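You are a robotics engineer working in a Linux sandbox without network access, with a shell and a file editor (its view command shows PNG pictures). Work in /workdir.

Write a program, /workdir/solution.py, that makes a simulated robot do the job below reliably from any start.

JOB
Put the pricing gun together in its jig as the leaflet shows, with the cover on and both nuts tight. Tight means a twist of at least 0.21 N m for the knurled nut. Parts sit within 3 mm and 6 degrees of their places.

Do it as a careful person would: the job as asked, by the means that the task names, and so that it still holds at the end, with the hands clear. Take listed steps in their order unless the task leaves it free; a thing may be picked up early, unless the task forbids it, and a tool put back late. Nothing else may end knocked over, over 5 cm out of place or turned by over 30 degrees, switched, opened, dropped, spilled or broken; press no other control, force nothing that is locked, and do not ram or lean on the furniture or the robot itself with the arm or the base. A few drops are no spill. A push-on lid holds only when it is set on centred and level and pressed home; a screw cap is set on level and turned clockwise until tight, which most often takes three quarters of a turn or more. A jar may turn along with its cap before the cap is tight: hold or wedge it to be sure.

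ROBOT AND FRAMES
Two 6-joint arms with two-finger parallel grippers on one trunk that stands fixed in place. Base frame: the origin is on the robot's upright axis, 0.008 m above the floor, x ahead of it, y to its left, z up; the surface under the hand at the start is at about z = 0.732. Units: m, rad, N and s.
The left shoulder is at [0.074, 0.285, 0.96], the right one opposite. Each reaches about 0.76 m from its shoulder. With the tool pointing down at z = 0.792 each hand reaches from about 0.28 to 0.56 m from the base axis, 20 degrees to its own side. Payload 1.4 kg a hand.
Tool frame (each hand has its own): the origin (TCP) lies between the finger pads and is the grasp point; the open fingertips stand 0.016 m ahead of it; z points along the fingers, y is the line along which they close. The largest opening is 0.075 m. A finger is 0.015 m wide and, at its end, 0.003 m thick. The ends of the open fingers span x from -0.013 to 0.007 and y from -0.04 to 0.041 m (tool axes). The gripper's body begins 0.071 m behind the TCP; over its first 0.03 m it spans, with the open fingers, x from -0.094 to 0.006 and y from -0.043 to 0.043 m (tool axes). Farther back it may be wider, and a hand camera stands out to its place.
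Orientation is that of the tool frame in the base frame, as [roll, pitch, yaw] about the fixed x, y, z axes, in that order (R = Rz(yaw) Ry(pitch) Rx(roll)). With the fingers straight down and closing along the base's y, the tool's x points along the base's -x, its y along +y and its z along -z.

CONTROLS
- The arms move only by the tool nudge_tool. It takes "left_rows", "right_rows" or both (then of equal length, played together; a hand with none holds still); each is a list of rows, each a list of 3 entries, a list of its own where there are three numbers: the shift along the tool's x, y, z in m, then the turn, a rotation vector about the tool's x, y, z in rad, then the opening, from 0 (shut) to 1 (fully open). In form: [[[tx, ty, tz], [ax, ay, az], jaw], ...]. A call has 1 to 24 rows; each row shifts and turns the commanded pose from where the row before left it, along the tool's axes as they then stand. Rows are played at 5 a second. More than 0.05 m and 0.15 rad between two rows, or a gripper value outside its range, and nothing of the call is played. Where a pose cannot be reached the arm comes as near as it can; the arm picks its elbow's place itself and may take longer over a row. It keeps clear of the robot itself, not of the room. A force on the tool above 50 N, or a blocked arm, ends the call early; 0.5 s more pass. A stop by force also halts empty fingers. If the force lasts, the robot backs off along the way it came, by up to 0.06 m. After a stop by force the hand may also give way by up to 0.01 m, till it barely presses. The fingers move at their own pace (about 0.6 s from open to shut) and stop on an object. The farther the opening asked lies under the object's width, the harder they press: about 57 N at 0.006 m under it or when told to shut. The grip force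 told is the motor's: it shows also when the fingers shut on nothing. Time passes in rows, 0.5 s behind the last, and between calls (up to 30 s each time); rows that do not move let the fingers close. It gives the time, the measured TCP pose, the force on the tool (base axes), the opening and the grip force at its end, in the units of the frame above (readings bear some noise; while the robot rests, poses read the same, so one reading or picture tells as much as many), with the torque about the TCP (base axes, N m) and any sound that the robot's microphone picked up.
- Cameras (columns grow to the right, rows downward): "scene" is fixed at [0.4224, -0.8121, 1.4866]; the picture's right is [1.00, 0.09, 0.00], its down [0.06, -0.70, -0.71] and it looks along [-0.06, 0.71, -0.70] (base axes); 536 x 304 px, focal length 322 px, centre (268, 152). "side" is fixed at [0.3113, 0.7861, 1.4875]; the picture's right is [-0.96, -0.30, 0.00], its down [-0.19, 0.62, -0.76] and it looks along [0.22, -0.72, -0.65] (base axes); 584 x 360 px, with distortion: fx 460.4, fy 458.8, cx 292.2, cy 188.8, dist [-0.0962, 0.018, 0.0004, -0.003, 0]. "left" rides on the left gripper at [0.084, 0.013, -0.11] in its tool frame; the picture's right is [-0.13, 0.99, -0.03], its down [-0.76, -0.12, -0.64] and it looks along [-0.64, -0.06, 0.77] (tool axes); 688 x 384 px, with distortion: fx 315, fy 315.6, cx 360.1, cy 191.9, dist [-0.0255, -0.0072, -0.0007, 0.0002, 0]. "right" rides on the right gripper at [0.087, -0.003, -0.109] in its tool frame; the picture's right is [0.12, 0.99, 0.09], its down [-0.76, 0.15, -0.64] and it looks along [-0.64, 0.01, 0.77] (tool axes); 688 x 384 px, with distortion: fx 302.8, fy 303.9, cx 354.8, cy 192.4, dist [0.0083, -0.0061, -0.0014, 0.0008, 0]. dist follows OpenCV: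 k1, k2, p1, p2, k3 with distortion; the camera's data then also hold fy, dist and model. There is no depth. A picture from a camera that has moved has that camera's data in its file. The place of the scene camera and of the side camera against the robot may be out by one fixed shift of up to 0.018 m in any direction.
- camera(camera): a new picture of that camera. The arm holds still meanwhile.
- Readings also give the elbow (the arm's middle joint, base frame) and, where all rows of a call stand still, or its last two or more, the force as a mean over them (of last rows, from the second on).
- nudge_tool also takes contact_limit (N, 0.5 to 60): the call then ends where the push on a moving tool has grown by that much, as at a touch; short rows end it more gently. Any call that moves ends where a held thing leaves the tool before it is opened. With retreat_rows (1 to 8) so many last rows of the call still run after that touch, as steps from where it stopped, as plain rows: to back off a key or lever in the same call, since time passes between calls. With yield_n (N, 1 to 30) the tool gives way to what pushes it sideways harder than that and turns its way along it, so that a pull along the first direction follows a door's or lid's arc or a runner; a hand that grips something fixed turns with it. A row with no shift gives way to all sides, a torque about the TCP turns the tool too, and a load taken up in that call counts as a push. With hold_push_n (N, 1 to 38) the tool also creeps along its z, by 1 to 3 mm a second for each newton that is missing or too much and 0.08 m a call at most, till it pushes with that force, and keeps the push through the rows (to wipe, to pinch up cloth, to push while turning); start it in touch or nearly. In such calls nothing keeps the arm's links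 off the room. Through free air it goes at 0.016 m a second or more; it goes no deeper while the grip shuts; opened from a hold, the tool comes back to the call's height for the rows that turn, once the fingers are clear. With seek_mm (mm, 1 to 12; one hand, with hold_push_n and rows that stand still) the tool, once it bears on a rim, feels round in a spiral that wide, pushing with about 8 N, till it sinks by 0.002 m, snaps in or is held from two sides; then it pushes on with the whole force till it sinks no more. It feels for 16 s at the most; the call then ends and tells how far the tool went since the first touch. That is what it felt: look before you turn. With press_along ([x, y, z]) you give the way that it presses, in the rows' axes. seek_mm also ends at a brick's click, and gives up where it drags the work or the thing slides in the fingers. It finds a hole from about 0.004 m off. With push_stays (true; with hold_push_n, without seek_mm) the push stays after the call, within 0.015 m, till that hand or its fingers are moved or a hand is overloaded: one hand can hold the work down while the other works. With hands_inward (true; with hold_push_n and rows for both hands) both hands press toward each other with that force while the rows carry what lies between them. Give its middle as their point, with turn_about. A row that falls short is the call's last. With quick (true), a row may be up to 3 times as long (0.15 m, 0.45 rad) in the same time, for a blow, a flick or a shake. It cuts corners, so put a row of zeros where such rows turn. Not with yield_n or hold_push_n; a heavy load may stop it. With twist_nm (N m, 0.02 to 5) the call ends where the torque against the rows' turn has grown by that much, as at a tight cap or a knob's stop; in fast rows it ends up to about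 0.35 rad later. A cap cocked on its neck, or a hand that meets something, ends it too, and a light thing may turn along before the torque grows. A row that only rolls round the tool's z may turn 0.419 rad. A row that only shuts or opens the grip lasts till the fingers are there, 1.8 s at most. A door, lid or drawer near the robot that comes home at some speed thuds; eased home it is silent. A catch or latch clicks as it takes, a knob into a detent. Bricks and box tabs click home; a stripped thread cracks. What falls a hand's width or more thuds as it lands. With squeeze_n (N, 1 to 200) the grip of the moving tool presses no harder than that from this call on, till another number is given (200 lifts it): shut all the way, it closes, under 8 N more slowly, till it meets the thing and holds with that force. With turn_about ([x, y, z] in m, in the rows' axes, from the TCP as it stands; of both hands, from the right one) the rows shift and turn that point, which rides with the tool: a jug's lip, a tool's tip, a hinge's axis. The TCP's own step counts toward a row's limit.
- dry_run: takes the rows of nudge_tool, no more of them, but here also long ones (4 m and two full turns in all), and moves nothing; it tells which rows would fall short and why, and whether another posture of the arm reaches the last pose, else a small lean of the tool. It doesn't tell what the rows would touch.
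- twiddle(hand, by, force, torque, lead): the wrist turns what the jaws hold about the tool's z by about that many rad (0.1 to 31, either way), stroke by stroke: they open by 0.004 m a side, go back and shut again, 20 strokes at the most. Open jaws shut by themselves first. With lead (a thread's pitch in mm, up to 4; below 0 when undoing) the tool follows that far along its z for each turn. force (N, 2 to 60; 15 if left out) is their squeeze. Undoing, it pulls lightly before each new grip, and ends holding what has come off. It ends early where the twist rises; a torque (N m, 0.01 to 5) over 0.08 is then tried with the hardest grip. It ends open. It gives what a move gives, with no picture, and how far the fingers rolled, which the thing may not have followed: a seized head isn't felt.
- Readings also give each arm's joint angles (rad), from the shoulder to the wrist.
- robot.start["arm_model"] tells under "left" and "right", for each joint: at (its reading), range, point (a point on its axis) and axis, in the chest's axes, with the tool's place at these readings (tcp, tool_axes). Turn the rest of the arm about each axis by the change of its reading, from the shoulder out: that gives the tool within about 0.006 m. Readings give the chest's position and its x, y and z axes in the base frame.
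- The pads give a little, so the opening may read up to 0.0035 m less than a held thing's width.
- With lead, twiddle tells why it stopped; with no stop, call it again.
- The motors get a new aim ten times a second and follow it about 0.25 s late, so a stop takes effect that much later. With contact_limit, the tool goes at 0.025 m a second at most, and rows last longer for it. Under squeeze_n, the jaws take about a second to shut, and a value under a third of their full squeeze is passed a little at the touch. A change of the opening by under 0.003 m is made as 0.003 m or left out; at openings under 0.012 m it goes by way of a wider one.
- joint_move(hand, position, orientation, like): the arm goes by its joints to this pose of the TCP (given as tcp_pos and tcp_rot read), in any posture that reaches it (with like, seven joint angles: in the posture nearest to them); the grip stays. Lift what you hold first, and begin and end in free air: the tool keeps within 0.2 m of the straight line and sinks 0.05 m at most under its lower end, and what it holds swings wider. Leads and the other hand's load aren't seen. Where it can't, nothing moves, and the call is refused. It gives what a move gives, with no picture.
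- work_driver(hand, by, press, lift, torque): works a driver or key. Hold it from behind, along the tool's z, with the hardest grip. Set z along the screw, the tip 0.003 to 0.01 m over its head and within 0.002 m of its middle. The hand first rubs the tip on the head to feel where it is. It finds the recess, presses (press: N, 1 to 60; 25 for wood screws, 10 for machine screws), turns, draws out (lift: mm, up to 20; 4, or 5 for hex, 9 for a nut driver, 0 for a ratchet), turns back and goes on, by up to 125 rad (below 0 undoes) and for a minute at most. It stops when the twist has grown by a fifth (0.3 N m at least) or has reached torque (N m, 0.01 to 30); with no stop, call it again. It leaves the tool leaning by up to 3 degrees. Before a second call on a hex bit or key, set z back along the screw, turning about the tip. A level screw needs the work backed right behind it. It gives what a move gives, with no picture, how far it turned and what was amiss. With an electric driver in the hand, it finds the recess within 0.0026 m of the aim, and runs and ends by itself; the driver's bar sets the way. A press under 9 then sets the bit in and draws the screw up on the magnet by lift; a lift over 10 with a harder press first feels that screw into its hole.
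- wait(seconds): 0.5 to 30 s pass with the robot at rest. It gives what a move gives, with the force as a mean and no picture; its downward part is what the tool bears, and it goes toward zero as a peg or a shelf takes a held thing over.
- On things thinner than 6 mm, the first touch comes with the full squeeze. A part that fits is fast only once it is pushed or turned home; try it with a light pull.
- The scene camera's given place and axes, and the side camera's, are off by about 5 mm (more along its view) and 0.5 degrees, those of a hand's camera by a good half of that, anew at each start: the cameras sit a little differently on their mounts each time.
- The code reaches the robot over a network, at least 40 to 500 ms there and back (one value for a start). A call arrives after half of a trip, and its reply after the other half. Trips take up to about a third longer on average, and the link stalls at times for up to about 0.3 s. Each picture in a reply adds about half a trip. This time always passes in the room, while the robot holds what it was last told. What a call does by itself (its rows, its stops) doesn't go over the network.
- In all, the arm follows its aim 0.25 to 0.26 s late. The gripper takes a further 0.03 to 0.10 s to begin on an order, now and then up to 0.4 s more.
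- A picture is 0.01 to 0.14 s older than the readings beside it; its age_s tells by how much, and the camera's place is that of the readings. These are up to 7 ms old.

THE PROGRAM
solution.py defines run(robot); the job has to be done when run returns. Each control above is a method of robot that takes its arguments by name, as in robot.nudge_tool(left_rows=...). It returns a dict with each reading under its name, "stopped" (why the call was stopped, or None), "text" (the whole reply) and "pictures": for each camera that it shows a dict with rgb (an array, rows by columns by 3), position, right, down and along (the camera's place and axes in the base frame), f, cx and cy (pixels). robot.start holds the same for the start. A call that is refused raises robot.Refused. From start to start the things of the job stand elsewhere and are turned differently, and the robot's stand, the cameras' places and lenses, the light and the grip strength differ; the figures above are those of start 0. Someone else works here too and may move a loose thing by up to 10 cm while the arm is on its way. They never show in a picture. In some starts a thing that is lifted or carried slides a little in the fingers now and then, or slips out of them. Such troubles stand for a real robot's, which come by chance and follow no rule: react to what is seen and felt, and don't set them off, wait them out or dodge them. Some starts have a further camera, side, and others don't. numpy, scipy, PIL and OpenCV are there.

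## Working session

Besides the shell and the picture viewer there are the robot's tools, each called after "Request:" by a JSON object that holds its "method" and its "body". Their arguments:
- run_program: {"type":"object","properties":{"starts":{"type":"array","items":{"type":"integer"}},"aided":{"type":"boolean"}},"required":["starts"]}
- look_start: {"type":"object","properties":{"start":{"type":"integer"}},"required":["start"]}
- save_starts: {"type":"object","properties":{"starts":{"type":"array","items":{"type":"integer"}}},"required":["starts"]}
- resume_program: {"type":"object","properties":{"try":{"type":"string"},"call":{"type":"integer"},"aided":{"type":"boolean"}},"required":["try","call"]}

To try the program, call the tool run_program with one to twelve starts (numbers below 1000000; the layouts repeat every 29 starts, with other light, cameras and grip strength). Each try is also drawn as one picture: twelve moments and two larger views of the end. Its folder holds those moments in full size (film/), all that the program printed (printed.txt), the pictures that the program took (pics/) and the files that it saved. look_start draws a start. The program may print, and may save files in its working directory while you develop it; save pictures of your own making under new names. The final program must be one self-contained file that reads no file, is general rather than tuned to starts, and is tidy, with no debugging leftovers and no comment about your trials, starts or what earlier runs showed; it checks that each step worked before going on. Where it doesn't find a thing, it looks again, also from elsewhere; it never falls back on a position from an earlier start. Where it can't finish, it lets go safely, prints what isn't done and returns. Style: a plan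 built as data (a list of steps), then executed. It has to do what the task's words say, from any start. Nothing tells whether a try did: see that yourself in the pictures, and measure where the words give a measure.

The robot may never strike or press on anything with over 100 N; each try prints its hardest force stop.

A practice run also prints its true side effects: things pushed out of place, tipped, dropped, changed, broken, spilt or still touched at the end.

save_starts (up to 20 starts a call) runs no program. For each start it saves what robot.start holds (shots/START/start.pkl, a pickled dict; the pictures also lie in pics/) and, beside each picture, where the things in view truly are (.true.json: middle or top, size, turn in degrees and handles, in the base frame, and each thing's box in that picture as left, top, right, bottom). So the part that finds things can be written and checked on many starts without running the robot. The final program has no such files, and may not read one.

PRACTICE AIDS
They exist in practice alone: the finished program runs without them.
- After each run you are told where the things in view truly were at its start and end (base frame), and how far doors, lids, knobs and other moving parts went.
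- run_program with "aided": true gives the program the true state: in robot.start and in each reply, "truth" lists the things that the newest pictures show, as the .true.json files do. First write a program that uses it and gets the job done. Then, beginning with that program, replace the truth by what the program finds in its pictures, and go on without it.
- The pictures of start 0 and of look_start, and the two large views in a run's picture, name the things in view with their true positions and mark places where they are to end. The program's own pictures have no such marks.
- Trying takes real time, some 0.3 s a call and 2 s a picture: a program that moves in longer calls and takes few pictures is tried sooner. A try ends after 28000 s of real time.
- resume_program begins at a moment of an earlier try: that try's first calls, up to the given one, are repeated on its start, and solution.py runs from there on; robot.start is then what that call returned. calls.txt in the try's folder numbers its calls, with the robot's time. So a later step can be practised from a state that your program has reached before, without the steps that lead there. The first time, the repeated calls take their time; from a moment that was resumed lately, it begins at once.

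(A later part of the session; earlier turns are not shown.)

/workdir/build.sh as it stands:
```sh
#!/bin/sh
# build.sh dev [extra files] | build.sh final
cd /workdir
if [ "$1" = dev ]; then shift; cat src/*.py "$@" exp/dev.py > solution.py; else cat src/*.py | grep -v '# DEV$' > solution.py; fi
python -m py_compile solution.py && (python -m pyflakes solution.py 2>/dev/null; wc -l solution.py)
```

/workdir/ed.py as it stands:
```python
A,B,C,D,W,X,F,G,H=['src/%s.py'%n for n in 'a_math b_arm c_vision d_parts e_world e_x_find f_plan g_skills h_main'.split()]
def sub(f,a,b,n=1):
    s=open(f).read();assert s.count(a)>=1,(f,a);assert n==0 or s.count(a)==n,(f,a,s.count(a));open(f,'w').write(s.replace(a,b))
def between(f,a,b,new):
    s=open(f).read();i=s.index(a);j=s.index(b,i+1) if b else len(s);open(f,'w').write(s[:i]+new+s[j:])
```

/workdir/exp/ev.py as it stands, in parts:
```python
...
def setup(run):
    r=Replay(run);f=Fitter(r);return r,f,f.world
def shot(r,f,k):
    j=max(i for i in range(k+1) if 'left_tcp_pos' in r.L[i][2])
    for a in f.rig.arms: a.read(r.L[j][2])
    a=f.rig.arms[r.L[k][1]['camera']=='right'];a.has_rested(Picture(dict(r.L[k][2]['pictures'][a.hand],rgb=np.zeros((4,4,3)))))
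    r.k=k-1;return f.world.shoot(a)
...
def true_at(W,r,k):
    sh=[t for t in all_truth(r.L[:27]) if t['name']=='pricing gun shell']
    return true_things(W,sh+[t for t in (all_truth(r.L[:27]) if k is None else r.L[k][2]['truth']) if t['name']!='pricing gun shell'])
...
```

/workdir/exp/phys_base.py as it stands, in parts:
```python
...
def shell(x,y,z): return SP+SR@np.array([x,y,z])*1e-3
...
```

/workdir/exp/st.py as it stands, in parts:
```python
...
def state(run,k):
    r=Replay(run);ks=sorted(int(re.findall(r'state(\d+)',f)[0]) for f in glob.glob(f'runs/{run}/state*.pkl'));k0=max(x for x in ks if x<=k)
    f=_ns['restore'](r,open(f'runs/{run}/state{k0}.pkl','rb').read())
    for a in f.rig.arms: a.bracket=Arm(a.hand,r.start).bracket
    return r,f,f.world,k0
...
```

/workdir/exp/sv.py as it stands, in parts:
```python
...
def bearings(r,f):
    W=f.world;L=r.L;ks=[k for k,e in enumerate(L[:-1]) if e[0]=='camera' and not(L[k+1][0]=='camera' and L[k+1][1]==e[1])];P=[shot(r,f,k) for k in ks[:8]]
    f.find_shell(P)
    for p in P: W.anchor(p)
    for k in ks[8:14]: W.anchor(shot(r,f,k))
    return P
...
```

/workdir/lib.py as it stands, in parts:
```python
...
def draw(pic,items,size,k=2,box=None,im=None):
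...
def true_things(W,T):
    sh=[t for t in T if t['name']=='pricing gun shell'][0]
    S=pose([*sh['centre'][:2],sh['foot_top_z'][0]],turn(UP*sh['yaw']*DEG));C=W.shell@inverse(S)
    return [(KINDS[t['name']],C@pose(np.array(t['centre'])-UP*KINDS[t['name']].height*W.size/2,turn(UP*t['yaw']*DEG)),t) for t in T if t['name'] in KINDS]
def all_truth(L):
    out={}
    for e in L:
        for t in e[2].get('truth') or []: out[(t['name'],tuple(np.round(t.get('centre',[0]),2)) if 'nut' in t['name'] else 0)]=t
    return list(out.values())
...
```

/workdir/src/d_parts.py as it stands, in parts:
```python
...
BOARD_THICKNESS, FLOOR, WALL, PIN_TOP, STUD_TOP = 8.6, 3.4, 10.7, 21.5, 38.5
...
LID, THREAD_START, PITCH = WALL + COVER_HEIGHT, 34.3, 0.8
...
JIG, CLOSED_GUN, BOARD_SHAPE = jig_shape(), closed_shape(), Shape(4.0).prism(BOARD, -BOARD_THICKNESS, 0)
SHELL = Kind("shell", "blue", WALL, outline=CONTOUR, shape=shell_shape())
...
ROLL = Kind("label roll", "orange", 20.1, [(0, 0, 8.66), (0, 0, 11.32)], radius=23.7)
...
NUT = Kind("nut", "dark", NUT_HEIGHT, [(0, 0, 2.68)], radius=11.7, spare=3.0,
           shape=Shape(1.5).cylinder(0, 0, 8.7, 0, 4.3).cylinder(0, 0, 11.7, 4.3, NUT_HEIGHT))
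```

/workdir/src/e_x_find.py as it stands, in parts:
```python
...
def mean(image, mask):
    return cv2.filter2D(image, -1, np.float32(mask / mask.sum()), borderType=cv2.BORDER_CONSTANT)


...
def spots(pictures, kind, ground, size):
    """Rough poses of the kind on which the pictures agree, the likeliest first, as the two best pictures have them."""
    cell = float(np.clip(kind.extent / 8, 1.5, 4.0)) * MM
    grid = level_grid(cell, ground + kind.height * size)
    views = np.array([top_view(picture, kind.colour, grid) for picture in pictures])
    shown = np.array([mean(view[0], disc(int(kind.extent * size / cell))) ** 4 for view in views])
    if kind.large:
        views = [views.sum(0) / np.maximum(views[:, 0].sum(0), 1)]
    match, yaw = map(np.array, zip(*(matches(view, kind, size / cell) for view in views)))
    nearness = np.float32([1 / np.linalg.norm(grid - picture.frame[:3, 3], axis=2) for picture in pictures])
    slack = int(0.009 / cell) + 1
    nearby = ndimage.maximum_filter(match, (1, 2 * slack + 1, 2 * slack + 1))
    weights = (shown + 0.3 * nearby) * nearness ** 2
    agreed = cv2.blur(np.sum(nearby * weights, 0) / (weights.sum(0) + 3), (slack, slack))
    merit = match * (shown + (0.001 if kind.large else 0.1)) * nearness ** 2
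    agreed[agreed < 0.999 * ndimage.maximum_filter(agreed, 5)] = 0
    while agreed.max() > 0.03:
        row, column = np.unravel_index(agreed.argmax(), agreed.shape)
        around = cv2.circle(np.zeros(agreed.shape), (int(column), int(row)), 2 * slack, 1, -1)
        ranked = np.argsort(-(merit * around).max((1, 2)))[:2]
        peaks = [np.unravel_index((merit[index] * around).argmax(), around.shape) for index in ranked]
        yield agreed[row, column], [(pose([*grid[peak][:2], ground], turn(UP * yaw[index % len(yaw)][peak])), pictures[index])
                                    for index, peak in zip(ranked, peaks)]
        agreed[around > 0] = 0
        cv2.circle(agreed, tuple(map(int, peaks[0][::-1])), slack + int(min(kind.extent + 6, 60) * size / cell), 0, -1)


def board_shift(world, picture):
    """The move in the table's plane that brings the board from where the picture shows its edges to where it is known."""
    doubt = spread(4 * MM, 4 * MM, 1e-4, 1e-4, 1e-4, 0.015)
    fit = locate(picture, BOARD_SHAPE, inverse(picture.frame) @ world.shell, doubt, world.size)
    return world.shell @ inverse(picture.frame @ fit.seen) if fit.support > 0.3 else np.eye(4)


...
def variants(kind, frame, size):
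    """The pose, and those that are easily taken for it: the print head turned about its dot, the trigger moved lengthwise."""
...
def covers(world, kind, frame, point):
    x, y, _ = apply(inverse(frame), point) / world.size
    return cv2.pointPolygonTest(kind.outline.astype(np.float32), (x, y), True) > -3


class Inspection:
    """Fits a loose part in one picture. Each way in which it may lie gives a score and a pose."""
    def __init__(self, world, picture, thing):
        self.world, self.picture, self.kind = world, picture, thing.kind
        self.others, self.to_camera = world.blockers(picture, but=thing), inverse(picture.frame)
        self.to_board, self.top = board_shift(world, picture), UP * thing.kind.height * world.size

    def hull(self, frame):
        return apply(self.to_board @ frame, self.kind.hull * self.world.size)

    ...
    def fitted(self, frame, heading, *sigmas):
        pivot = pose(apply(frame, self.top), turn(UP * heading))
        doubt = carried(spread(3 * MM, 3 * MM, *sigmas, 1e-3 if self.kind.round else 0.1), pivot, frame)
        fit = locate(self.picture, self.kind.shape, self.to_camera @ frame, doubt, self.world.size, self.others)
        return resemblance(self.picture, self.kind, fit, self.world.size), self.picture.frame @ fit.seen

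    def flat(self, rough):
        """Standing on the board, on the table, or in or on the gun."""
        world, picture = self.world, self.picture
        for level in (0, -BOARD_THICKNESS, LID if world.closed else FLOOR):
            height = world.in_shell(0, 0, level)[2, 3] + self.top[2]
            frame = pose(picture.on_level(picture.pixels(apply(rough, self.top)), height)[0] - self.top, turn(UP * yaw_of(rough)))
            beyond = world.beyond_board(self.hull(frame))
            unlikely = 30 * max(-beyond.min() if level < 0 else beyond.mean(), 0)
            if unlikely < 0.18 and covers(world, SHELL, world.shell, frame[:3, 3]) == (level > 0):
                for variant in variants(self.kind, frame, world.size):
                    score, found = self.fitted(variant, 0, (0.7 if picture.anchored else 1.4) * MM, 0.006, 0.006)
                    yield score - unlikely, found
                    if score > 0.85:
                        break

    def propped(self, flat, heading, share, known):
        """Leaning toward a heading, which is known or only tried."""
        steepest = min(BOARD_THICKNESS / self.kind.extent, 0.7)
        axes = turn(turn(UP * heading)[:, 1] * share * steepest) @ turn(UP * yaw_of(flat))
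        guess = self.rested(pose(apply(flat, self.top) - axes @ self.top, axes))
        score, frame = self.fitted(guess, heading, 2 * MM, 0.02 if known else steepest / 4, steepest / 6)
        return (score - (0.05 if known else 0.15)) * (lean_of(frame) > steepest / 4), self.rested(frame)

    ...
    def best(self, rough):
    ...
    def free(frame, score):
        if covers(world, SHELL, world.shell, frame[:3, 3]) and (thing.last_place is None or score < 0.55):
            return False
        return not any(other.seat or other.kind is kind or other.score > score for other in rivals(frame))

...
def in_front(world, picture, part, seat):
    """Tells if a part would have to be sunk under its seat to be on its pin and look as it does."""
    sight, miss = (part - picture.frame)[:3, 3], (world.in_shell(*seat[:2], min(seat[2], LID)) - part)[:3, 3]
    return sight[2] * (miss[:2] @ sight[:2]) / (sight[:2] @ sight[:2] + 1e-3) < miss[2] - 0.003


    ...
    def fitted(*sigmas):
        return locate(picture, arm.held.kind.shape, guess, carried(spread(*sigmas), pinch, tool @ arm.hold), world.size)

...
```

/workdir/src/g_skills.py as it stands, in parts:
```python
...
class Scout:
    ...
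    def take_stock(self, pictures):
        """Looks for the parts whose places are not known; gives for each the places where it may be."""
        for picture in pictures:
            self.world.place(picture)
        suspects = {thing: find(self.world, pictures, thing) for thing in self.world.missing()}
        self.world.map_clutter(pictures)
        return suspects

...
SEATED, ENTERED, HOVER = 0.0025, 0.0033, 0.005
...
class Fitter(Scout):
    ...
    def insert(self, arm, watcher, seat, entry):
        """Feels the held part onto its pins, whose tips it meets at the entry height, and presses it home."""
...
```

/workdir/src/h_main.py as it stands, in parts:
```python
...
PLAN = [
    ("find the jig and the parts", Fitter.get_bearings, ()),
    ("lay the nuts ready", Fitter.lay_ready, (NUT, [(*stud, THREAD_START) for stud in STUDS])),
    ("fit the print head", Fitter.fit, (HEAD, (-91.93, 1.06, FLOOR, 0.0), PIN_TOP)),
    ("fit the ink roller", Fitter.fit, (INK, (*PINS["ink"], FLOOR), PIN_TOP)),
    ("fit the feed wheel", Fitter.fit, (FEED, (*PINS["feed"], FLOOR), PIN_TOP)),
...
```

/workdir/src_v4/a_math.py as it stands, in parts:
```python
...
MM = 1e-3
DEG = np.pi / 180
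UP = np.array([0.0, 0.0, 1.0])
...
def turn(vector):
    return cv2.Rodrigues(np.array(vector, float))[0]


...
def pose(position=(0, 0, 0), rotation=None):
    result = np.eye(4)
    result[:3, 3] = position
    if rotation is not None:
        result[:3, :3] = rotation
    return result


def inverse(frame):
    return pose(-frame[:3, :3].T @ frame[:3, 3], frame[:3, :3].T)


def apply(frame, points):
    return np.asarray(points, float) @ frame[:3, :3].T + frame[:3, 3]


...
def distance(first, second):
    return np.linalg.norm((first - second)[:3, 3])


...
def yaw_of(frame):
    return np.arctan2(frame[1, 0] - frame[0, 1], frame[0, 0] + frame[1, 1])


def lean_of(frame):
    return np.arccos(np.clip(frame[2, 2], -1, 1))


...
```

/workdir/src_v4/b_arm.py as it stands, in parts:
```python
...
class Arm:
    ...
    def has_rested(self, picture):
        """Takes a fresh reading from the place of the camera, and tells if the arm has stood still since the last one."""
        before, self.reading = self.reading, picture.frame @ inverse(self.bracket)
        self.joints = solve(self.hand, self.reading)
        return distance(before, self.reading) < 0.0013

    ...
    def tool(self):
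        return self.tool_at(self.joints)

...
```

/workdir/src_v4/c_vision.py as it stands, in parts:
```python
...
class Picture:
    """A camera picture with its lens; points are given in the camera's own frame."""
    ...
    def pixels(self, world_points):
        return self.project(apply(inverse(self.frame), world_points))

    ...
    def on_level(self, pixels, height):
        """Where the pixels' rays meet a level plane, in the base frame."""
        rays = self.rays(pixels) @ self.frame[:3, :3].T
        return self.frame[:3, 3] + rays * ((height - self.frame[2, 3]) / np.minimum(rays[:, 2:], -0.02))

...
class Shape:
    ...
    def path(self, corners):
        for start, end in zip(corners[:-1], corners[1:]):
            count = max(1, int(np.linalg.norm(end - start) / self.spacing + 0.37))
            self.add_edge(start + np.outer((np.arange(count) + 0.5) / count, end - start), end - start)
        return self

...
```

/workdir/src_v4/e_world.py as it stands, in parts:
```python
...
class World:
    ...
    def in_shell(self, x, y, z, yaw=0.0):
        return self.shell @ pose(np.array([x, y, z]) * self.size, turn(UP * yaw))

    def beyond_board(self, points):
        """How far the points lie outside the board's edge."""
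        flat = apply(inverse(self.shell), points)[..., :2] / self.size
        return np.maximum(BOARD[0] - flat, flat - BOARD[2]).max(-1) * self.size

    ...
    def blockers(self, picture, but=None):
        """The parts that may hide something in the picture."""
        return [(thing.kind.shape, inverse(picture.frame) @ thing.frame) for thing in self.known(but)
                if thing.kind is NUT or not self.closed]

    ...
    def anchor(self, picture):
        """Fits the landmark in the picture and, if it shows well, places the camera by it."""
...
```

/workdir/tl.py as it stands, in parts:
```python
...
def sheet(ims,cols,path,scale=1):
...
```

```bash
cd /workdir && cat lib.py exp/ev.py exp/fin.py | head -150; cat tl.py | head -80
```

```text
import glob as _g
for _f in sorted(_g.glob('/workdir/src/*.py')): exec(compile(open(_f).read(),_f,'exec'))
from tl import *
np.set_printoptions(precision=3,suppress=True,linewidth=170)
def draw(pic,items,size,k=2,box=None,im=None):
    if im is None:
        im=np.ascontiguousarray(pic.rgb[...,::-1])
    x0,y0,w,h=box or (0,0,pic.width,pic.height)
    im=cv2.warpAffine(im,np.array([[k,0,-x0*k],[0,k,-y0*k]],float),(int(w*k),int(h*k)),flags=cv2.INTER_CUBIC)
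    for n,(sh,seen) in enumerate(items):
        o=Outline(pic,sh,seen,size)
        if len(o.points)==0: continue
        for u in (o.place(seen)[0]-[x0,y0])*k: cv2.circle(im,(int(u[0]*8),int(u[1]*8)),6,[(0,255,255),(0,255,0),(255,0,255)][n%3],-1,cv2.LINE_AA,3)
    return im
KINDS={'print head':HEAD,'ink roller':INK,'feed wheel':FEED,'price label roll':ROLL,'guide roller':GUIDE,'trigger lever':TRIGGER,'pricing gun cover':COVER,'knurled nut':NUT}
def true_things(W,T):
    sh=[t for t in T if t['name']=='pricing gun shell'][0]
    S=pose([*sh['centre'][:2],sh['foot_top_z'][0]],turn(UP*sh['yaw']*DEG));C=W.shell@inverse(S)
    return [(KINDS[t['name']],C@pose(np.array(t['centre'])-UP*KINDS[t['name']].height*W.size/2,turn(UP*t['yaw']*DEG)),t) for t in T if t['name'] in KINDS]
def all_truth(L):
    out={}
    for e in L:
        for t in e[2].get('truth') or []: out[(t['name'],tuple(np.round(t.get('centre',[0]),2)) if 'nut' in t['name'] else 0)]=t
    return list(out.values())
def note(*a): print(*a)
def inspect(W,p,th,fr): return Inspection(W,p,th).best(fr)
"""ev.py RUN...: survey detection and sight accuracy against truth."""
import sys,re; sys.path.insert(0,'.')
import lib
from lib import *
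lib.note=lambda *a:None
def setup(run):
    r=Replay(run);f=Fitter(r);return r,f,f.world
def shot(r,f,k):
    j=max(i for i in range(k+1) if 'left_tcp_pos' in r.L[i][2])
    for a in f.rig.arms: a.read(r.L[j][2])
    a=f.rig.arms[r.L[k][1]['camera']=='right'];a.has_rested(Picture(dict(r.L[k][2]['pictures'][a.hand],rgb=np.zeros((4,4,3)))))
    r.k=k-1;return f.world.shoot(a)
def bearings(r,f):
    W=f.world;ks=[k for k,e in enumerate(r.L) if e[0]=='camera'];P=[shot(r,f,k) for k in ks[:8]]
    f.find_shell(P)
    for p in P: W.anchor(p)
    for k in ks[8:14]: W.anchor(shot(r,f,k))
    return P
def mid(W,kind,fr): return apply(fr,UP*kind.height*W.size/2)
def true_at(W,r,k):
    sh=[t for t in all_truth(r.L[:27]) if t['name']=='pricing gun shell']
    return true_things(W,sh+[t for t in (all_truth(r.L[:27]) if k is None else r.L[k][2]['truth']) if t['name']!='pricing gun shell'])
def err(W,kind,fr,T):
    c=[(np.linalg.norm(mid(W,kind,fr)-mid(W,kind,g)),g,t) for kk,g,t in T if kk is kind];d,g,t=min(c,key=lambda x:x[0])
    return (mid(W,kind,fr)-mid(W,kind,g))*1e3,lean_of(fr)/DEG-t['tilt'],0 if kind.round else wrap(yaw_of(fr)-yaw_of(g))/DEG,t['tilt']
if __name__=='__main__':
  rnd=np.random.default_rng(0)
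  for run in sys.argv[1:]:
    r,f,W=setup(run);P=bearings(r,f);f.take_stock(P);T=true_at(W,r,None);out=[]
    for t in W.things:
        if t.frame is None: out.append('MISSING '+t.kind.name);continue
        e,l,y,tt=err(W,t.kind,t.frame,T)
        if np.linalg.norm(e)>8 or abs(l)>4 or abs(y)>6 or tt>3: out.append('%s %.2f %s lean %+.0f/%d yaw %.0f'%(t.kind.name,t.score,e.round(),l,tt,y))
    print(run,out,flush=True);n=0
    for line in open(f'runs/{run}/dbg.txt'):
        m=re.match(r'(\d+)  sight ([a-z ]+) ',line)
        if not m: continue
        k=int(m[1]);T=true_at(W,r,k);kind=[t.kind for t in W.things if t.kind.name==m[2]][0]
        W.things=[Thing(kk) for kk,g,t in T]
        for t,(kk,g,_) in zip(W.things,T):
            t.frame=g
            if kk is COVER and distance(g,W.in_shell(0,0,WALL))<0.012: t.seat=(0,0,WALL,0)
        p=shot(r,f,k);W.anchor(p);c=[t for t in W.things if t.kind is kind]
        if not c: continue
        th=min(c,key=lambda t:np.linalg.norm(p.pixels(t.frame[:3,3])-[350,130]));s,fr=inspect(W,p,th,shifted(th.frame,rnd.normal(size=3)*[.002,.002,0]));e,l,y,tt=err(W,kind,fr,T);n+=1
        if np.linalg.norm(e)>5 or abs(l)>3 or abs(y)>4 or s<0.5 or tt>3: print('   ',k,kind.name,'%.2f'%s,e.round(1),'lean %+.0f/%d yaw %.0f'%(l,tt,y),p.anchored,flush=True)
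    print('    sights',n)
"""fin.py RUN: last true pose of each part in the shell's frame against its seat (mm, deg); shell against board; board against start"""
import sys,glob;sys.path.insert(0,'/workdir')
from lib import *
seats={}
for _,sk,a in PLAN:
    if sk is Fitter.fit: seats[a[0]]=[a[1]]
seats[TRIGGER]=[(31.03,-23.38,FLOOR,-0.2*DEG)]
seats[NUT]=[(*s,LID) for s in STUDS]
fr=lambda t:pose([*t['centre'][:2],t['foot_top_z'][0]],turn(UP*t['yaw']*DEG))
for d in sum((sorted(glob.glob(f'runs/{r}_*')) for r in sys.argv[1:]),[]):
    L=load(d);last={};sh=bd=None;names=set()
    for n,a,o in L:
        T=o.get('truth') or [];names|={t['name'] for t in T}
        for t in T:
            if t['name'].endswith('shell'): sh0=t if sh is None else sh0;sh=t
            if t['name'].endswith('board'): bd0=t if bd is None else bd0;bd=t
        for t in T:
            if t['name'] in KINDS and sh:
                k=KINDS[t['name']];s=sh['size'][0]/255.1;rel=inverse(fr(sh))@fr(t)
                for i,seat in enumerate(seats[k]):
                    e=(rel[:3,3]-np.array(seat[:3])*s)*1e3
                    if np.hypot(*e[:2])<20: last[k.name,i]=(e,0 if k.round else wrap(yaw_of(rel)-seat[3])/DEG,t['tilt'])
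    w=max(last,key=lambda k:np.linalg.norm(last[k][0]));tr=last.get(('trigger',0),[np.zeros(3),0])
    j=step_between(inverse(fr(bd0))@fr(sh0),inverse(fr(bd))@fr(sh));b=step_between(fr(bd0),fr(bd))
    print(d[5:],len(last),'worst',w[0],'%.1f'%np.linalg.norm(last[w][0]),'yaw %.0f tilt %d'%(max(abs(v[1]) for v in last.values()),max(v[2] for v in last.values())),'| trigger',tr[0].round(1),round(tr[1]),'| shell %.1f %.0f | board %.1f %.0f'%(np.linalg.norm(j[:3])*1e3,j[5]/DEG,np.linalg.norm(b[:3])*1e3,b[5]/DEG))
import json,glob,pickle,numpy as np,cv2
def truth(s):
    out={}
    for f in glob.glob(f'shots/{s}/pics/*.true.json'):
        for t in json.load(open(f))['things']:
            out[(t['name'],tuple(t.get('centre',t.get('top',[]))))]=t
    return list(out.values())
def start(s): return pickle.load(open(f'shots/{s}/start.pkl','rb'))
def sheet(ims,cols,path,scale=1):
    h=max(i.shape[0] for i in ims);w=max(i.shape[1] for i in ims)
    rows=(len(ims)+cols-1)//cols
    S=np.zeros((rows*h,cols*w,3),np.uint8)
    for k,i in enumerate(ims):
        if i.ndim==2: i=cv2.cvtColor(i,cv2.COLOR_GRAY2BGR)
        S[k//cols*h:k//cols*h+i.shape[0],k%cols*w:k%cols*w+i.shape[1]]=i
    if scale!=1:S=cv2.resize(S,None,fx=scale,fy=scale,interpolation=cv2.INTER_CUBIC if scale>1 else cv2.INTER_AREA)
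    cv2.imwrite(path,S)
def pics(run):
    L=pickle.load(open(glob.glob(f'runs/{run:03d}_*/log.pkl')[0],'rb'));out=[];last=None
    for k,e in enumerate(L):
        o=e[2]
        if 'left_tcp_pos' in o: last=o
        if e[0]=='camera':
            c=e[1]['camera'];out.append(dict(o['pictures'][c],cam=c,k=k,read=last,truth=o.get('truth')))
    return out
def bgr(p): return np.ascontiguousarray(p['rgb'][...,::-1])
def lab(im,t): cv2.putText(im,str(t),(3,16),0,0.6,(0,255,255),1,cv2.LINE_AA); return im
def crop(im,cx,cy,w,h,k):
    M=np.array([[k,0,-(cx-w/2)*k],[0,k,-(cy-h/2)*k]],float)
    return cv2.warpAffine(im,M,(int(w*k),int(h*k)),flags=cv2.INTER_CUBIC)
def load(run):
    d=run if '/' in run else 'runs/'+run
    L=pickle.load(open(d+'/log.pkl','rb'));F=[f for f in sorted(glob.glob(d+'/pics/*.png'),key=lambda f:int(f.split('/')[-1].split('_')[0])) if '/000_' not in f];i=0
    for c,p in L[0][2]['pictures'].items(): p['file']=f'{d}/pics/000_{c}.png'
    for e in L[1:]:
        for c,p in e[2]['pictures'].items(): p['file']=F[i];assert c in F[i];i+=1
    return L
def withrgb(o): return dict(o,pictures={c:dict(p,rgb=cv2.imread(p['file'])[...,::-1].copy()) for c,p in o['pictures'].items()})
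class Done(Exception): pass
class Replay:
    class Refused(Exception): pass
    def __init__(s,run,until=10**9): s.L=load(run);s.k=0;s.start=withrgb(s.L[0][2]);s.until=until
    def __getattr__(s,n):
        def call(**k):
            s.k+=1
            if s.k>=len(s.L) or s.k>s.until or s.L[s.k][0]!=n: raise Done(s.k)
            return withrgb(s.L[s.k][2])
        return call
def film(run,ks,cols=3,scale=0.75,path='v/a.png'):
    L=load(run);sheet([lab(cv2.imread(p['file']),k) for k in ks if k<len(L) for p in L[k][2]['pictures'].values()],cols,path,scale)
def zoom(run,ks,cols=4,c=(350,215),w=150,h=130,k=2.4,path='v/a.png',gamma=1):
    L=load(run);sheet([lab(crop((255*(cv2.imread(p['file'])/255)**gamma).astype(np.uint8),*c,w,h,k),i) for i in ks for p in L[i][2]['pictures'].values()],cols,path)
```

```bash
cd /workdir && export OMP_NUM_THREADS=1 && cat > exp/t1.py <<'EOF'
import sys,re,glob;sys.path.insert(0,'.')
from exp.st import *
ims=[]
for run,k in (('025_start73',30),('026_start1030',45),('025_start86',53)):
    r,f,W,_=state(run,k);kind=NUT
    c=[t for t in r.L[k][2]['truth'] if KINDS.get(t['name']) is kind]
    p=shot(r,f,k);W.anchor(p);G=[(g,t) for kk,g,t in true_things(W,[t for t in all_truth(r.L[:k+1]) if 'shell' in t['name']]+c)]
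    g,t=min(G,key=lambda x:np.linalg.norm(p.pixels(x[0][:3,3])-[350,130]))
    th=min([x for x in W.things if x.kind is kind],key=lambda x:1 if x.frame is None else distance(x.frame,g))
    I=Inspection(W,p,th)
    print(run,k,p.anchored,'truth',g[:3,3],'state',th.frame[:3,3],'shift',I.to_board[:3,3],W.beyond_board(I.hull(g)).min())
    for rough in (g,th.frame):
        print('  ',[(round(s,2),((fr-g)[:3,3]*1e3).round(1)) for s,fr in I.flat(rough)], I.best(rough)[0],lean_of(I.best(rough)[1])/DEG)
    u=p.pixels(g[:3,3])
    ims.append(draw(p,[(kind.shape,inverse(p.frame)@g),(kind.shape,inverse(p.frame)@th.frame)],W.size,k=3,box=(u[0]-60,u[1]-60,120,110)))
sheet(ims,3,'v/a.png')
EOF
python exp/t1.py
```

```text
025_start73 30 False truth [ 0.635 -0.214  0.734] state [ 0.636 -0.217  0.734] shift [-0.006  0.014 -0.   ] -0.007733097516994599
   [(np.float32(0.34), array([-21.7,  -8.2,  10.4]))] 0.40567186 20.68139941175982
   [(np.float32(0.34), array([-21.4,  -8.2,  10.3]))] 0.59699655 20.1930379669631
026_start1030 45 False truth [ 0.634 -0.215  0.738] state [ 0.636 -0.218  0.738] shift [-0.004  0.014 -0.   ] -0.0061838836848342495
   [(np.float32(0.16), array([-25.1,  -8. ,   9.8]))] 0.2274036 30.079200707023404
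   [(np.float32(0.24), array([-21.5,  -7.4,   8.8])), (np.float64(0.34), array([ 1.8, -4.4,  2.5]))] 0.33975199987670923 0.02455371100660335
025_start86 53 False truth [ 0.374 -0.303  0.746] state [ 0.364 -0.315  0.746] shift [-0.003  0.003  0.   ] 0.00671778767375969
   [(np.float32(0.5), array([ -2.3, -10. ,  -0.9]))] 0.5763835 28.91049090930152
   [(np.float32(0.51), array([ -2.3, -10.1,  -0.7]))] 0.5051356 0.032381627288785374
```

View /workdir/v/a.png

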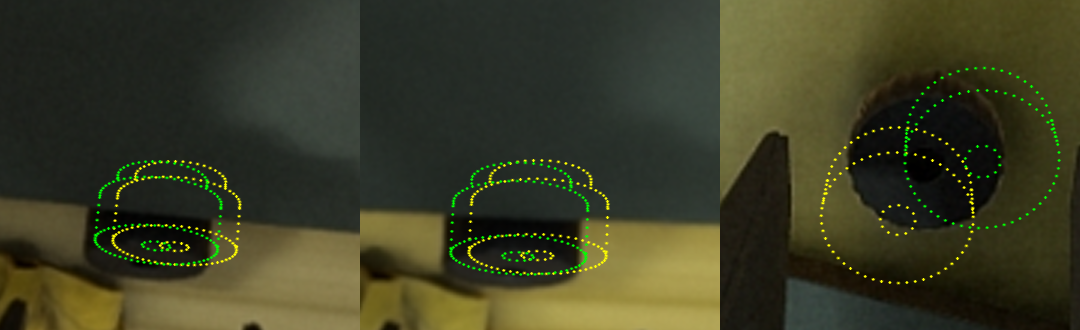

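```bash
cd /workdir && export OMP_NUM_THREADS=1 && python - <<'EOF'
from ed import *
sub(X,'''        self.others, self.to_camera = world.blockers(picture, but=thing), inverse(picture.frame)
        self.to_board, self.top = board_shift(world, picture), UP * thing.kind.height * world.size
''','''        self.to_camera, self.to_board = inverse(picture.frame), board_shift(world, picture)
        board = self.to_camera @ inverse(self.to_board) @ world.in_shell(0, 0, -1.5)
        self.others = world.blockers(picture, but=thing) + [(BOARD_SHAPE, board)]
        self.top = UP * thing.kind.height * world.size
''')
between(X,'    def flat(self, rough):','    def propped(','''    def misplaced(self, frame, level):
        """How far the part lies on the wrong side of the board's edge for standing at this level."""
        beyond = self.world.beyond_board(self.hull(frame))
        return max(-beyond.min() if level < 0 else beyond.mean(), 0)

    def flat(self, rough):
        """Standing on the board, on the table, or in or on the gun."""
        world, picture = self.world, self.picture
        for level in (0, -BOARD_THICKNESS, LID if world.closed else FLOOR):
            height = world.in_shell(0, 0, level)[2, 3] + self.top[2]
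            frame = pose(picture.on_level(picture.pixels(apply(rough, self.top)), height)[0] - self.top, turn(UP * yaw_of(rough)))
            if self.misplaced(frame, level) < 0.012 and covers(world, SHELL, world.shell, frame[:3, 3]) == (level > 0):
                for variant in variants(self.kind, frame, world.size):
                    score, found = self.fitted(variant, 0, (0.7 if picture.anchored else 1.4) * MM, 0.006, 0.006)
                    yield score - 30 * self.misplaced(found, level), found
                    if score > 0.85:
                        break

''')
EOF
python exp/t1.py
```

```text
025_start73 30 False truth [ 0.635 -0.214  0.734] state [ 0.636 -0.217  0.734] shift [-0.006  0.014 -0.   ] -0.007733097516994599
   [(np.float32(0.34), array([-21.7,  -8.2,  10.4])), (np.float64(0.57), array([ 0.9, -5.2,  3.6]))] 0.5745181067858033 0.026550725993470328
   [(np.float32(0.34), array([-21.4,  -8.2,  10.3])), (np.float64(0.62), array([ 1.4, -5.1,  3.5]))] 0.6235906021963853 0.022784760701975604
026_start1030 45 False truth [ 0.634 -0.215  0.738] state [ 0.636 -0.218  0.738] shift [-0.004  0.014 -0.   ] -0.0061838836848342495
   [(np.float32(0.16), array([-25.1,  -8. ,   9.8])), (np.float64(0.51), array([ 1.2, -4.5,  2.7]))] 0.5070507338174268 0.04256359744374051
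   [(np.float32(0.24), array([-21.5,  -7.4,   8.8])), (np.float64(0.56), array([ 1.5, -4.5,  2.6]))] 0.5624493525505763 0.03205864072725317
025_start86 53 False truth [ 0.374 -0.303  0.746] state [ 0.364 -0.315  0.746] shift [-0.003  0.003  0.   ] 0.00671778767375969
   [(np.float32(0.5), array([ -2.3, -10. ,  -0.9]))] 0.5763835 28.91049090930152
   [(np.float32(0.51), array([ -2.3, -10.1,  -0.7]))] 0.5051356 0.032381627288785374
```

```bash
cd /workdir && export OMP_NUM_THREADS=1 && time python exp/sg.py $(cd runs; ls -d 026_* 025_start73 025_start86 025_start88 025_start80) 2>&1 | tail -30; grep -n -E "^(8[0-9]|9[0-5]) " runs/025_start88/dbg.txt | cut -c1-170
```

```text
025_start73 30 nut 0.59/0.58 dz 3.6 lean 0/0 False
025_start86 53 nut 0.56/0.5 dz 4.6 lean 29/0 False
025_start86 120 label roll 0.95/0.95 dz 4.0 lean 0/0 True
026_start1026 129 label roll 0.99/1.0 dz 4.2 lean 0/0 False
026_start1026 131 label roll 0.92/0.92 dz 3.7 lean 0/0 False
026_start1027 100 label roll 0.50/0.5 dz 3.5 lean 0/0 False
026_start1028 169 nut 0.77/0.76 dz -4.3 lean 0/0 False
026_start1031 30 nut 0.48/0.48 dz 4.1 lean 15/21 True
026_start1031 34 nut 0.45/0.46 dz 3.3 lean 18/21 True
366
45:80   hold 0.74 0.37 [ 0.13 -0.09 -0.45  0.   -0.18  0.  ]
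46:80   slid? 0.67 0.73 1.32 [-0.39 -0.01 -1.28  0.11  2.86 -0.05]
47:80  hover [-0.57 -0.03  2.28] [-0.17 -0.51  0.06] True
48:82   hold 0.72 0.37 [ 0.24 -0.12 -0.58 -0.02 -0.11  0.01]
49:82   slid? 0.77 0.72 1.27 [-0.44  0.08 -1.2   0.44  2.94 -0.16]
50:82  TRY ink roller miss [ 2.66  2.36 12.68] lag [ 0.22 -1.73  1.35] [1.8 0.5 0.8]
51:82   over ink roller 0.45 16.52 [-0.14 -0.17  2.62 -0.11  0.07 -0.  ] True
52:85   hold 0.74 0.42 [ 0.06 -0.09 -0.09 -0.06 -0.24  0.03]
53:85   slid? 0.68 0.74 0.24 [ 1.   -0.18 -1.17 -0.31 -1.15  0.12]
54:85  PUSH ink roller miss [ 2.42  2.07 22.68] lag [ 0.64 -0.85  3.89] [-8.3 -9.2  1.3]
55:85   over ink roller 0.5 16.86 [ 0.01 -0.24 -6.63 -0.13 -0.15  0.  ] True
56:87   over ink roller 0.63 55.0 [ 0.15 -0.35 -9.91 -0.11 -0.11 -0.  ] True
57:87 STEP fit the feed wheel 144.8
58:87 plan feed wheel right 15.04 1.49 False
59:89  sight feed wheel 0.85 [ 2.52 -0.96  0.15 -0.03  0.05 -0.  ] True
60:91  sight feed wheel 0.54 [-0.88  1.14 -0.1  -0.28  0.14 -0.  ] True
61:92  at grip [-0.85  0.66 -0.12] [-1.8 -1.7  2.2]
62:93  shut 29.4 30.89
63:94   hold 0.66 0.58 [-0.63  0.08 -0.48  0.    0.76 -0.  ]
64:94   slid? 0.65 0.65 1.32 [-0.5   0.08 -0.68  0.02  0.84 -0.01]
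real	1m44.306s
user	1m42.249s
sys	0m3.364s
```

```bash
cd /workdir && export OMP_NUM_THREADS=1 && cat > exp/t2.py <<'EOF'
import sys,re,glob;sys.path.insert(0,'.')
from exp.st import *
out=[]
for d in sorted(glob.glob('runs/025_*')+glob.glob('runs/026_*')):
    run=d[5:];r,f,W,_=state(run,10**6);step=None
    for line in open(d+'/dbg.txt'):
        m=re.match(r'(\d+) STEP (.*) [\d.]+',line)
        if m: step=[a for g,s,a in PLAN if g==m[2]][0];tight=False
        if 'TIGHT' in line: tight=True
        m=re.match(r'(\d+) +(TRY|PUSH|over) ([a-z ]+?) (?:miss |[\d.]+ [\d.]+ )\[([^\]]*)\]',line)
        if not m: continue
        k=int(m[1]);v=np.array(m[4].split(),float)[:3]*MM
        seat,entry=(step[1],step[2]) if len(step)==3 else ((*step[0],LID if tight else THREAD_START),STUD_TOP)
        cam=np.array(list(r.L[k][2]['pictures'].values())[0]['position']);a=f.rig.arms[r.L[k][1]['camera']=='right']
        a.has_rested(Picture(dict(r.L[k][2]['pictures'][a.hand],rgb=np.zeros((4,4,3)))));cam=(a.tool@a.mount)[:3,3]
        part=apply(W.in_shell(*seat),v) if m[2]=='over' else W.in_shell(*seat[:2],entry)[:3,3]-v
        sight=part-cam;miss=W.in_shell(*seat[:2],min(seat[2],LID))[:3,3]-part
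        h=part[2]-W.in_shell(*seat)[2,3]
        z=sight[2]*(miss[:2]@sight[:2])/(sight[:2]@sight[:2]+1e-3)-miss[2]
        if h<SEATED and np.linalg.norm(miss[:2])<.005: out.append((z*1e3,run,k,m[2],m[3],(miss*1e3).round(1)))
out.sort(key=lambda x:x[0])
for o in out[:22]: print('%.1f'%o[0],*o[1:])
print(len(out),np.percentile([o[0] for o in out if o[4]!='nut'],[1,5,50,95,99]))
EOF
python exp/t2.py
```

```text
-10.3 025_start88 87 over ink roller [0.4 0.1 9.9]
-6.7 025_start88 85 over ink roller [ 0.2 -0.   6.6]
-6.7 025_start88 85 PUSH ink roller [2.4 2.1 4.3]
-2.3 025_start90 147 over guide roller [-0.5  0.8  2. ]
-2.0 026_start1023 210 TRY cover [ 4.2 -0.7 -0.1]
-2.0 026_start1023 210 over cover [ 4.3 -0.6 -0. ]
-1.8 026_start1025 308 over nut [-0.1  0.1  1.8]
-1.7 026_start1025 158 over trigger [-0.4  0.1  0.9]
-1.6 026_start1022 248 over nut [0.5 0.1 1.4]
-1.5 026_start1028 350 over nut [ 0.  -0.3  1.9]
-1.4 025_start89 311 over nut [-0.4 -0.2  1.9]
-1.3 026_start1021 171 over trigger [-0.5  0.1  0.8]
-1.2 026_start1028 161 PUSH cover [ 1.3 -0.5  0.2]
-1.1 026_start1028 250 over nut [-0.3  0.3  1.4]
-1.1 025_start85 290 over nut [-0.1  0.2  1.3]
-1.1 025_start90 258 over nut [ 0.5 -0.4  1.1]
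-1.0 026_start1026 94 over ink roller [-0.2  0.   1.3]
-1.0 025_start73 299 over nut [ 0.4 -0.4  1. ]
-0.9 026_start1028 161 over cover [ 1.2 -0.2  0.1]
-0.9 026_start1025 156 over trigger [-0.4 -0.1  0.8]
-0.9 025_start86 117 over feed wheel [-0.  -0.4  1. ]
-0.9 025_start88 64 PUSH print head [ 0.9 -0.2 -0.4]
742 [-1.997 -0.666  0.264  1.452  2.106]
```

```bash
cd /workdir && export OMP_NUM_THREADS=1 && python - <<'EOF'
from ed import *
sub(X,"< miss[2] - 0.003","< miss[2] - 0.004")
EOF
cat exp/sv.py; time timeout 560 python exp/sv.py $(cd runs; ls -d 026_* 025_*) 2>&1 | cut -c1-200
```

```text
"""sv.py RUN...: first-survey detection against truth (handles retaken pictures)"""
import sys,time;sys.path.insert(0,'.')
from exp.ev import *
import exp.ev
def bearings(r,f):
    W=f.world;L=r.L;ks=[k for k,e in enumerate(L[:-1]) if e[0]=='camera' and not(L[k+1][0]=='camera' and L[k+1][1]==e[1])];P=[shot(r,f,k) for k in ks[:8]]
    f.find_shell(P)
    for p in P: W.anchor(p)
    for k in ks[8:14]: W.anchor(shot(r,f,k))
    return P
if __name__=='__main__':
  for run in sys.argv[1:]:
    r,f,W=setup(run);t0=time.time();P=bearings(r,f);t1=time.time();f.take_stock(P);T=true_at(W,r,None);out=[]
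    for t in W.things:
        if t.frame is None: out.append('MISSING '+t.kind.name);continue
        e,l,y,tt=err(W,t.kind,t.frame,T)
        if np.linalg.norm(e)>8 or abs(l)>4 or abs(y)>6: out.append('%s %.2f %s lean %+.0f/%d yaw %.0f'%(t.kind.name,t.score,e.round(),l,tt,y))
    print(run,'%.0f+%.0fs'%(t1-t0,time.time()-t1),out,flush=True)
025_start69 3+11s []
025_start73 3+14s ['cover 0.96 [-8.  5.  1.] lean +1/0 yaw 1', 'trigger 1.00 [-6.  6. -1.] lean +0/0 yaw 0']
025_start80 3+18s []
025_start83 3+14s ['label roll 0.76 [-4.  1.  3.] lean +16/0 yaw 0']
025_start85 3+15s ['MISSING nut']
025_start86 3+16s ['cover 0.75 [-2.  8.  1.] lean +2/0 yaw -0']
025_start87 3+18s ['MISSING print head']
025_start88 3+15s ['trigger 0.79 [ 8. -1. -1.] lean +0/0 yaw -2']
025_start89 3+12s []
025_start90 3+11s ['MISSING guide roller']
025_start91 3+12s []
025_start92 3+11s []
026_start1021 4+14s []
026_start1022 3+15s []
026_start1023 3+12s []
026_start1024 3+14s []
026_start1025 4+10s []
026_start1026 3+13s []
026_start1027 3+13s ['label roll 0.79 [ 5. -6.  1.] lean +0/0 yaw 0']
026_start1028 3+12s []
026_start1029 3+13s ['MISSING feed wheel']
026_start1030 3+13s ['cover 0.99 [-9.  5. -1.] lean +1/0 yaw 1', 'trigger 0.95 [-10.   6.   1.] lean +0/0 yaw 1']
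026_start1031 3+15s ['cover 1.00 [10. 28. -1.] lean +0/0 yaw 0']
026_start1032 3+12s []
real	6m46.349s
user	6m44.736s
sys	0m4.786s
```

```bash
cd /workdir && grep -n "0.004$" src/e_x_find.py; for r in 025_start85:nut 025_start87:print 025_start90:guide 026_start1029:feed 025_start83:label 026_start1031:cover; do d=${r%%:*}; echo "== $r"; grep " find ${r##*:}" runs/$d/dbg.txt | head -3 | cut -c1-160; done
```

```text
226:    return sight[2] * (miss[:2] @ sight[:2]) / (sight[:2] @ sight[:2] + 1e-3) < miss[2] - 0.004
== 025_start85:nut
27 find nut [0.93, 0.33, 0.0] (array([ 404.56, -266.18,  745.27]), 0, 0)
27 find nut [0.91, 0.38, 0.33] (array([ 468.84, -150.57,  746.1 ]), 0, 0)
== 025_start87:print
26 find print head [0.34, 0.19, 0.15] (array([580.54,  61.15, 737.89]), -29, 0)
40 find print head [0.84, 0.24, 0.19] (array([591.51,  51.15, 736.48]), 67, 17)
== 025_start90:guide
27 find guide roller [0.44, 0.44, 0.38] (array([700.7 , 537.79, 737.63]), 0, 0)
40 find guide roller [0.96, 0.44, 0.21] (array([ 334.18, -384.45,  737.11]), 0, 0)
== 026_start1029:feed
26 find feed wheel [0.48, 0.46, 0.4] (array([684.07, 273.6 , 753.24]), 1, 41)
40 find feed wheel [0.81, 0.4, 0.31] (array([ 567.71, -214.17,  751.7 ]), 0, 29)
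== 025_start83:label
27 find label roll [0.74, 0.07, 0.06] (array([ 292.48, -261.03,  741.46]), 0, 0)
== 026_start1031:cover
26 find cover [1.0, 0.0] (array([286.51, 203.25, 737.01]), -94, 0)
184 find cover [0.99, 0.0] (array([274.86, 176.64, 734.21]), -94, 0)
206 find cover [0.86, 0.26, 0.22] (array([272.14, 169.17, 734.39]), -93, 0)
```

```bash
cd /workdir && export OMP_NUM_THREADS=1 && cat > exp/t3.py <<'EOF'
import sys;sys.path.insert(0,'.')
from exp.sv import *
import lib
for run,name in (('025_start85','nut'),('025_start87','print head'),('025_start90','guide roller'),('026_start1029','feed wheel')):
    lib.note=lambda *a:None
    r,f,W=setup(run);P=bearings(r,f)
    lib.note=lambda *a:print('  ',*a) if a[0]=='find' and a[1]==name else None
    print(run);f.take_stock(P)
    print('   truth',[((g[:3,3]*1e3).round(),t['tilt'],(W.beyond_board(g[:3,3])*1e3).round()) for k,g,t in true_at(W,r,None) if k.name==name])
EOF
python exp/t3.py
```

```text
025_start85
   find nut [0.93, 0.4, 0.34] (array([ 405.308, -266.694,  743.307]), 0, 0)
   find nut [0.4, 0.34, 0.31] (array([ 553.265, -597.787,  740.785]), 1, 30)
   truth [(array([ 469., -149.,  744.]), 0, np.float64(-96.0)), (array([ 403., -263.,  744.]), 0, np.float64(-5.0))]
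025_start87
   find print head [0.35, 0.25, 0.21] (array([580.718,  62.035, 738.399]), -30, 0)
   truth [(array([597.,  49., 735.]), 16, np.float64(12.0))]
025_start90
   find guide roller [0.45, 0.43, 0.37] (array([700.649, 537.748, 737.619]), 0, 0)
   truth [(array([ 331., -380.,  738.]), 0, np.float64(10.0))]
026_start1029
   find feed wheel [0.48, 0.46, 0.4] (array([684.068, 273.602, 753.242]), 1, 41)
   truth [(array([ 575., -212.,  749.]), 30, np.float64(9.0))]
```

```bash
cd /workdir && export OMP_NUM_THREADS=1 && cat > exp/t4.py <<'EOF'
import sys;sys.path.insert(0,'.')
from exp.sv import *
import lib
ims=[]
orig=Inspection.best
for run,kind,where in (('025_start85',NUT,(.469,-.149)),('025_start83',ROLL,(.292,-.261))):
    r,f,W=setup(run);P=bearings(r,f)
    def best(s,rough):
        o=orig(s,rough)
        if s.kind is kind:
            near=np.linalg.norm(rough[:2,3]-where)<.03
            print('  rough',(rough[:2,3]*1e3).round(),'pic',P.index(s.picture),'%.2f'%o[0],(o[1][:3,3]*1e3).round(),round(lean_of(o[1])/DEG),'near' if near else '')
            if near:
                fl=list(s.flat(rough))
                print('     flat',[(round(float(a),2),(b[:3,3]*1e3).round()) for a,b in fl],'shift',((s.to_board@rough-rough)[:3,3]*1e3).round(1),s.picture.anchored)
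                u=s.picture.pixels(o[1][:3,3]);ims.append(draw(s.picture,[(kind.shape,s.to_camera@o[1]),s.others[-1]],W.size,k=3,box=(u[0]-60,u[1]-60,120,110)))
        return o
    Inspection.best=best
    print(run);f.take_stock(P)
    print([(round(float(m),2),(v[0][0][:2,3]*1e3).round()) for m,v in islice(spots(P,kind,W.shell[2,3],W.size),12)])
if ims: sheet(ims,3,'v/a.png')
EOF
python exp/t4.py; sed -n '/^def find(/,/^def height_over/p' src_v4/e_x_find.py | head -32
```

```text
025_start85
  rough [ 556. -560.] pic 5 0.31 [ 556. -557.  742.] 41 
  rough [ 170. -600.] pic 0 0.00 [ 170. -600.  744.] 0 
  rough [184. 205.] pic 1 0.34 [186. 217. 735.] 0 
  rough [ 170. -600.] pic 0 0.00 [ 170. -600.  744.] 0 
  rough [ 457. -591.] pic 7 0.29 [ 462. -603.  740.] 25 
  rough [ 170. -600.] pic 0 0.00 [ 170. -600.  744.] 0 
  rough [ 556. -591.] pic 5 0.40 [ 553. -598.  741.] 30 
  rough [ 170. -600.] pic 0 0.00 [ 170. -600.  744.] 0 
  rough [ 406. -264.] pic 1 0.93 [ 405. -267.  743.] 0 
  rough [ 556. -560.] pic 5 0.31 [ 556. -557.  742.] 41 
  rough [ 170. -600.] pic 0 0.00 [ 170. -600.  744.] 0 
  rough [184. 205.] pic 1 0.34 [186. 217. 735.] 0 
  rough [ 170. -600.] pic 0 0.00 [ 170. -600.  744.] 0 
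  rough [ 457. -591.] pic 7 0.29 [ 462. -603.  740.] 25 
  rough [ 170. -600.] pic 0 0.00 [ 170. -600.  744.] 0 
  rough [ 556. -591.] pic 5 0.40 [ 553. -598.  741.] 30 
  rough [ 170. -600.] pic 0 0.00 [ 170. -600.  744.] 0 
  rough [ 460. -557.] pic 7 0.28 [ 472. -568.  736.] 0 
  rough [ 170. -600.] pic 0 0.00 [ 170. -600.  744.] 0 
[(0.58, array([589., 283.])), (0.55, array([ 556., -560.])), (0.5, array([619., 286.])), (0.49, array([184., 205.])), (0.48, array([ 457., -591.])), (0.47, array([ 556., -591.])), (0.44, array([ 406., -264.])), (0.41, array([ 460., -557.])), (0.36, array([290., 240.])), (0.36, array([ 458., -159.])), (0.34, array([320., -42.])), (0.32, array([229., 556.]))]
025_start83
  rough [ 291. -265.] pic 7 0.76 [ 293. -257.  743.] 16 near
     flat [(0.74, array([ 293., -261.,  741.]))] shift [ 0.6 -0.5  0.1] True
  rough [ 774. -582.] pic 5 0.08 [ 786. -589.  731.] 0 
  rough [ 780. -582.] pic 3 0.06 [ 794. -589.  730.] 0 
  rough [ 573. -570.] pic 5 0.08 [ 572. -585.  731.] 0 
  rough [ 561. -591.] pic 7 0.01 [ 568. -597.  731.] 0 
  rough [ 662. -582.] pic 5 0.05 [ 670. -593.  731.] 0 
  rough [ 671. -559.] pic 3 0.39 [ 664. -532.  744.] 36 
  rough [ 481. -570.] pic 7 0.06 [ 484. -582.  731.] 0 
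  rough [ 502. -582.] pic 5 0.12 [ 507. -597.  732.] 0 
[(0.66, array([ 291., -265.])), (0.32, array([ 774., -582.])), (0.28, array([ 573., -570.])), (0.26, array([ 662., -582.])), (0.25, array([ 481., -570.])), (0.23, array([ 703., -582.])), (0.14, array([ 336., -582.])), (0.11, array([ 188., -556.])), (0.1, array([ 404., -582.])), (0.08, array([188., 144.])), (0.08, array([ 715., -310.])), (0.07, array([185.,  84.]))]
def find(world, pictures, thing):
    """Looks for a loose part in the pictures and notes its pose if it is there; gives the places where it may be."""
    kind, found = thing.kind, [(0, None)]

    def rivals(frame):
        return [other for other in world.known(but=thing) if covers(world, other.kind, other.frame, frame[:3, 3])]

    def free(frame, score):
        return not ((kind.extent < 50 or score < 0.6) and covers(world, SHELL, world.shell, frame[:3, 3])
                    or any(other.kind is kind or other.score > score for other in rivals(frame)))

    for match, views in islice((spot for spot in spots(pictures, kind, world.shell[2, 3], world.size)
                                if free(spot[1][0][0], 0.72)), 5):
        bonus, score, frame = 0.6 * min(match, 0.3) - 0.18, -1, None
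        if found[0][0] > 0.9 + bonus:
            break
        for rough, picture in views:
            if score < 0.7:
                score, frame = best_of([(score, frame), inspect(world, picture, thing, rough)])
        score += bonus - 0.08 * sum(distance(frame, old) < 0.012 for old in thing.mistakes)
        if free(frame, score):
            found = sorted(found + [(score, frame)], key=lambda each: -each[0])
    if found[0][0] > RECOGNISED:
        for other in rivals(found[0][1]):
            other.frame = None
        thing.score, thing.frame = found[0]
    note("find", kind.name, [round(float(s), 2) for s, _ in found[:3]], None if found[0][1] is None else (found[0][1][:3, 3] * 1e3, round(yaw_of(found[0][1]) / DEG), round(lean_of(found[0][1]) / DEG)))  # DEV
    return [frame[:3, 3] for score, frame in found if score > SUSPECTED]


def height_over(world, picture, thing, seat):
```

```bash
cd /workdir && export OMP_NUM_THREADS=1 && python - <<'EOF'
from ed import *
sub(X,'''        ranked = np.argsort(-(merit * around).max((1, 2)))[:2]
''','''        merits = (merit * around).max((1, 2))
        ranked = np.argsort(-merits)[:1 + (np.count_nonzero(merits) > 1)]
''')
between(X,'    for match, views in islice((spot for','        if found[0][0] > 0.9 + bonus:','''    def remoteness(frame):
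        return max(world.beyond_board(frame[:3, 3]) - 0.05, 0)

    candidates = islice((spot for spot in spots(pictures, kind, world.shell[2, 3], world.size) if free(spot[1][0][0], 0.72)), 12)
    for match, views in sorted(candidates, key=lambda spot: -spot[0] / (1 + 8 * remoteness(spot[1][0][0])))[:5]:
        bonus, score, frame = 0.6 * min(match, 0.3) - 0.18 - 0.5 * remoteness(views[0][0]), -1, None
''')
EOF
time timeout 300 python exp/sv.py 025_start85 025_start90 025_start87 026_start1029 025_start69 026_start1031 2>&1 | cut -c1-200; ./build.sh dev
```

```text
025_start85 3+15s []
025_start90 4+10s ['MISSING guide roller']
025_start87 4+15s ['MISSING print head']
026_start1029 3+12s []
025_start69 3+11s []
026_start1031 3+12s ['cover 1.00 [10. 28. -1.] lean +0/0 yaw 0']
1948 solution.py
real	1m36.081s
user	1m34.919s
sys	0m1.561s
```

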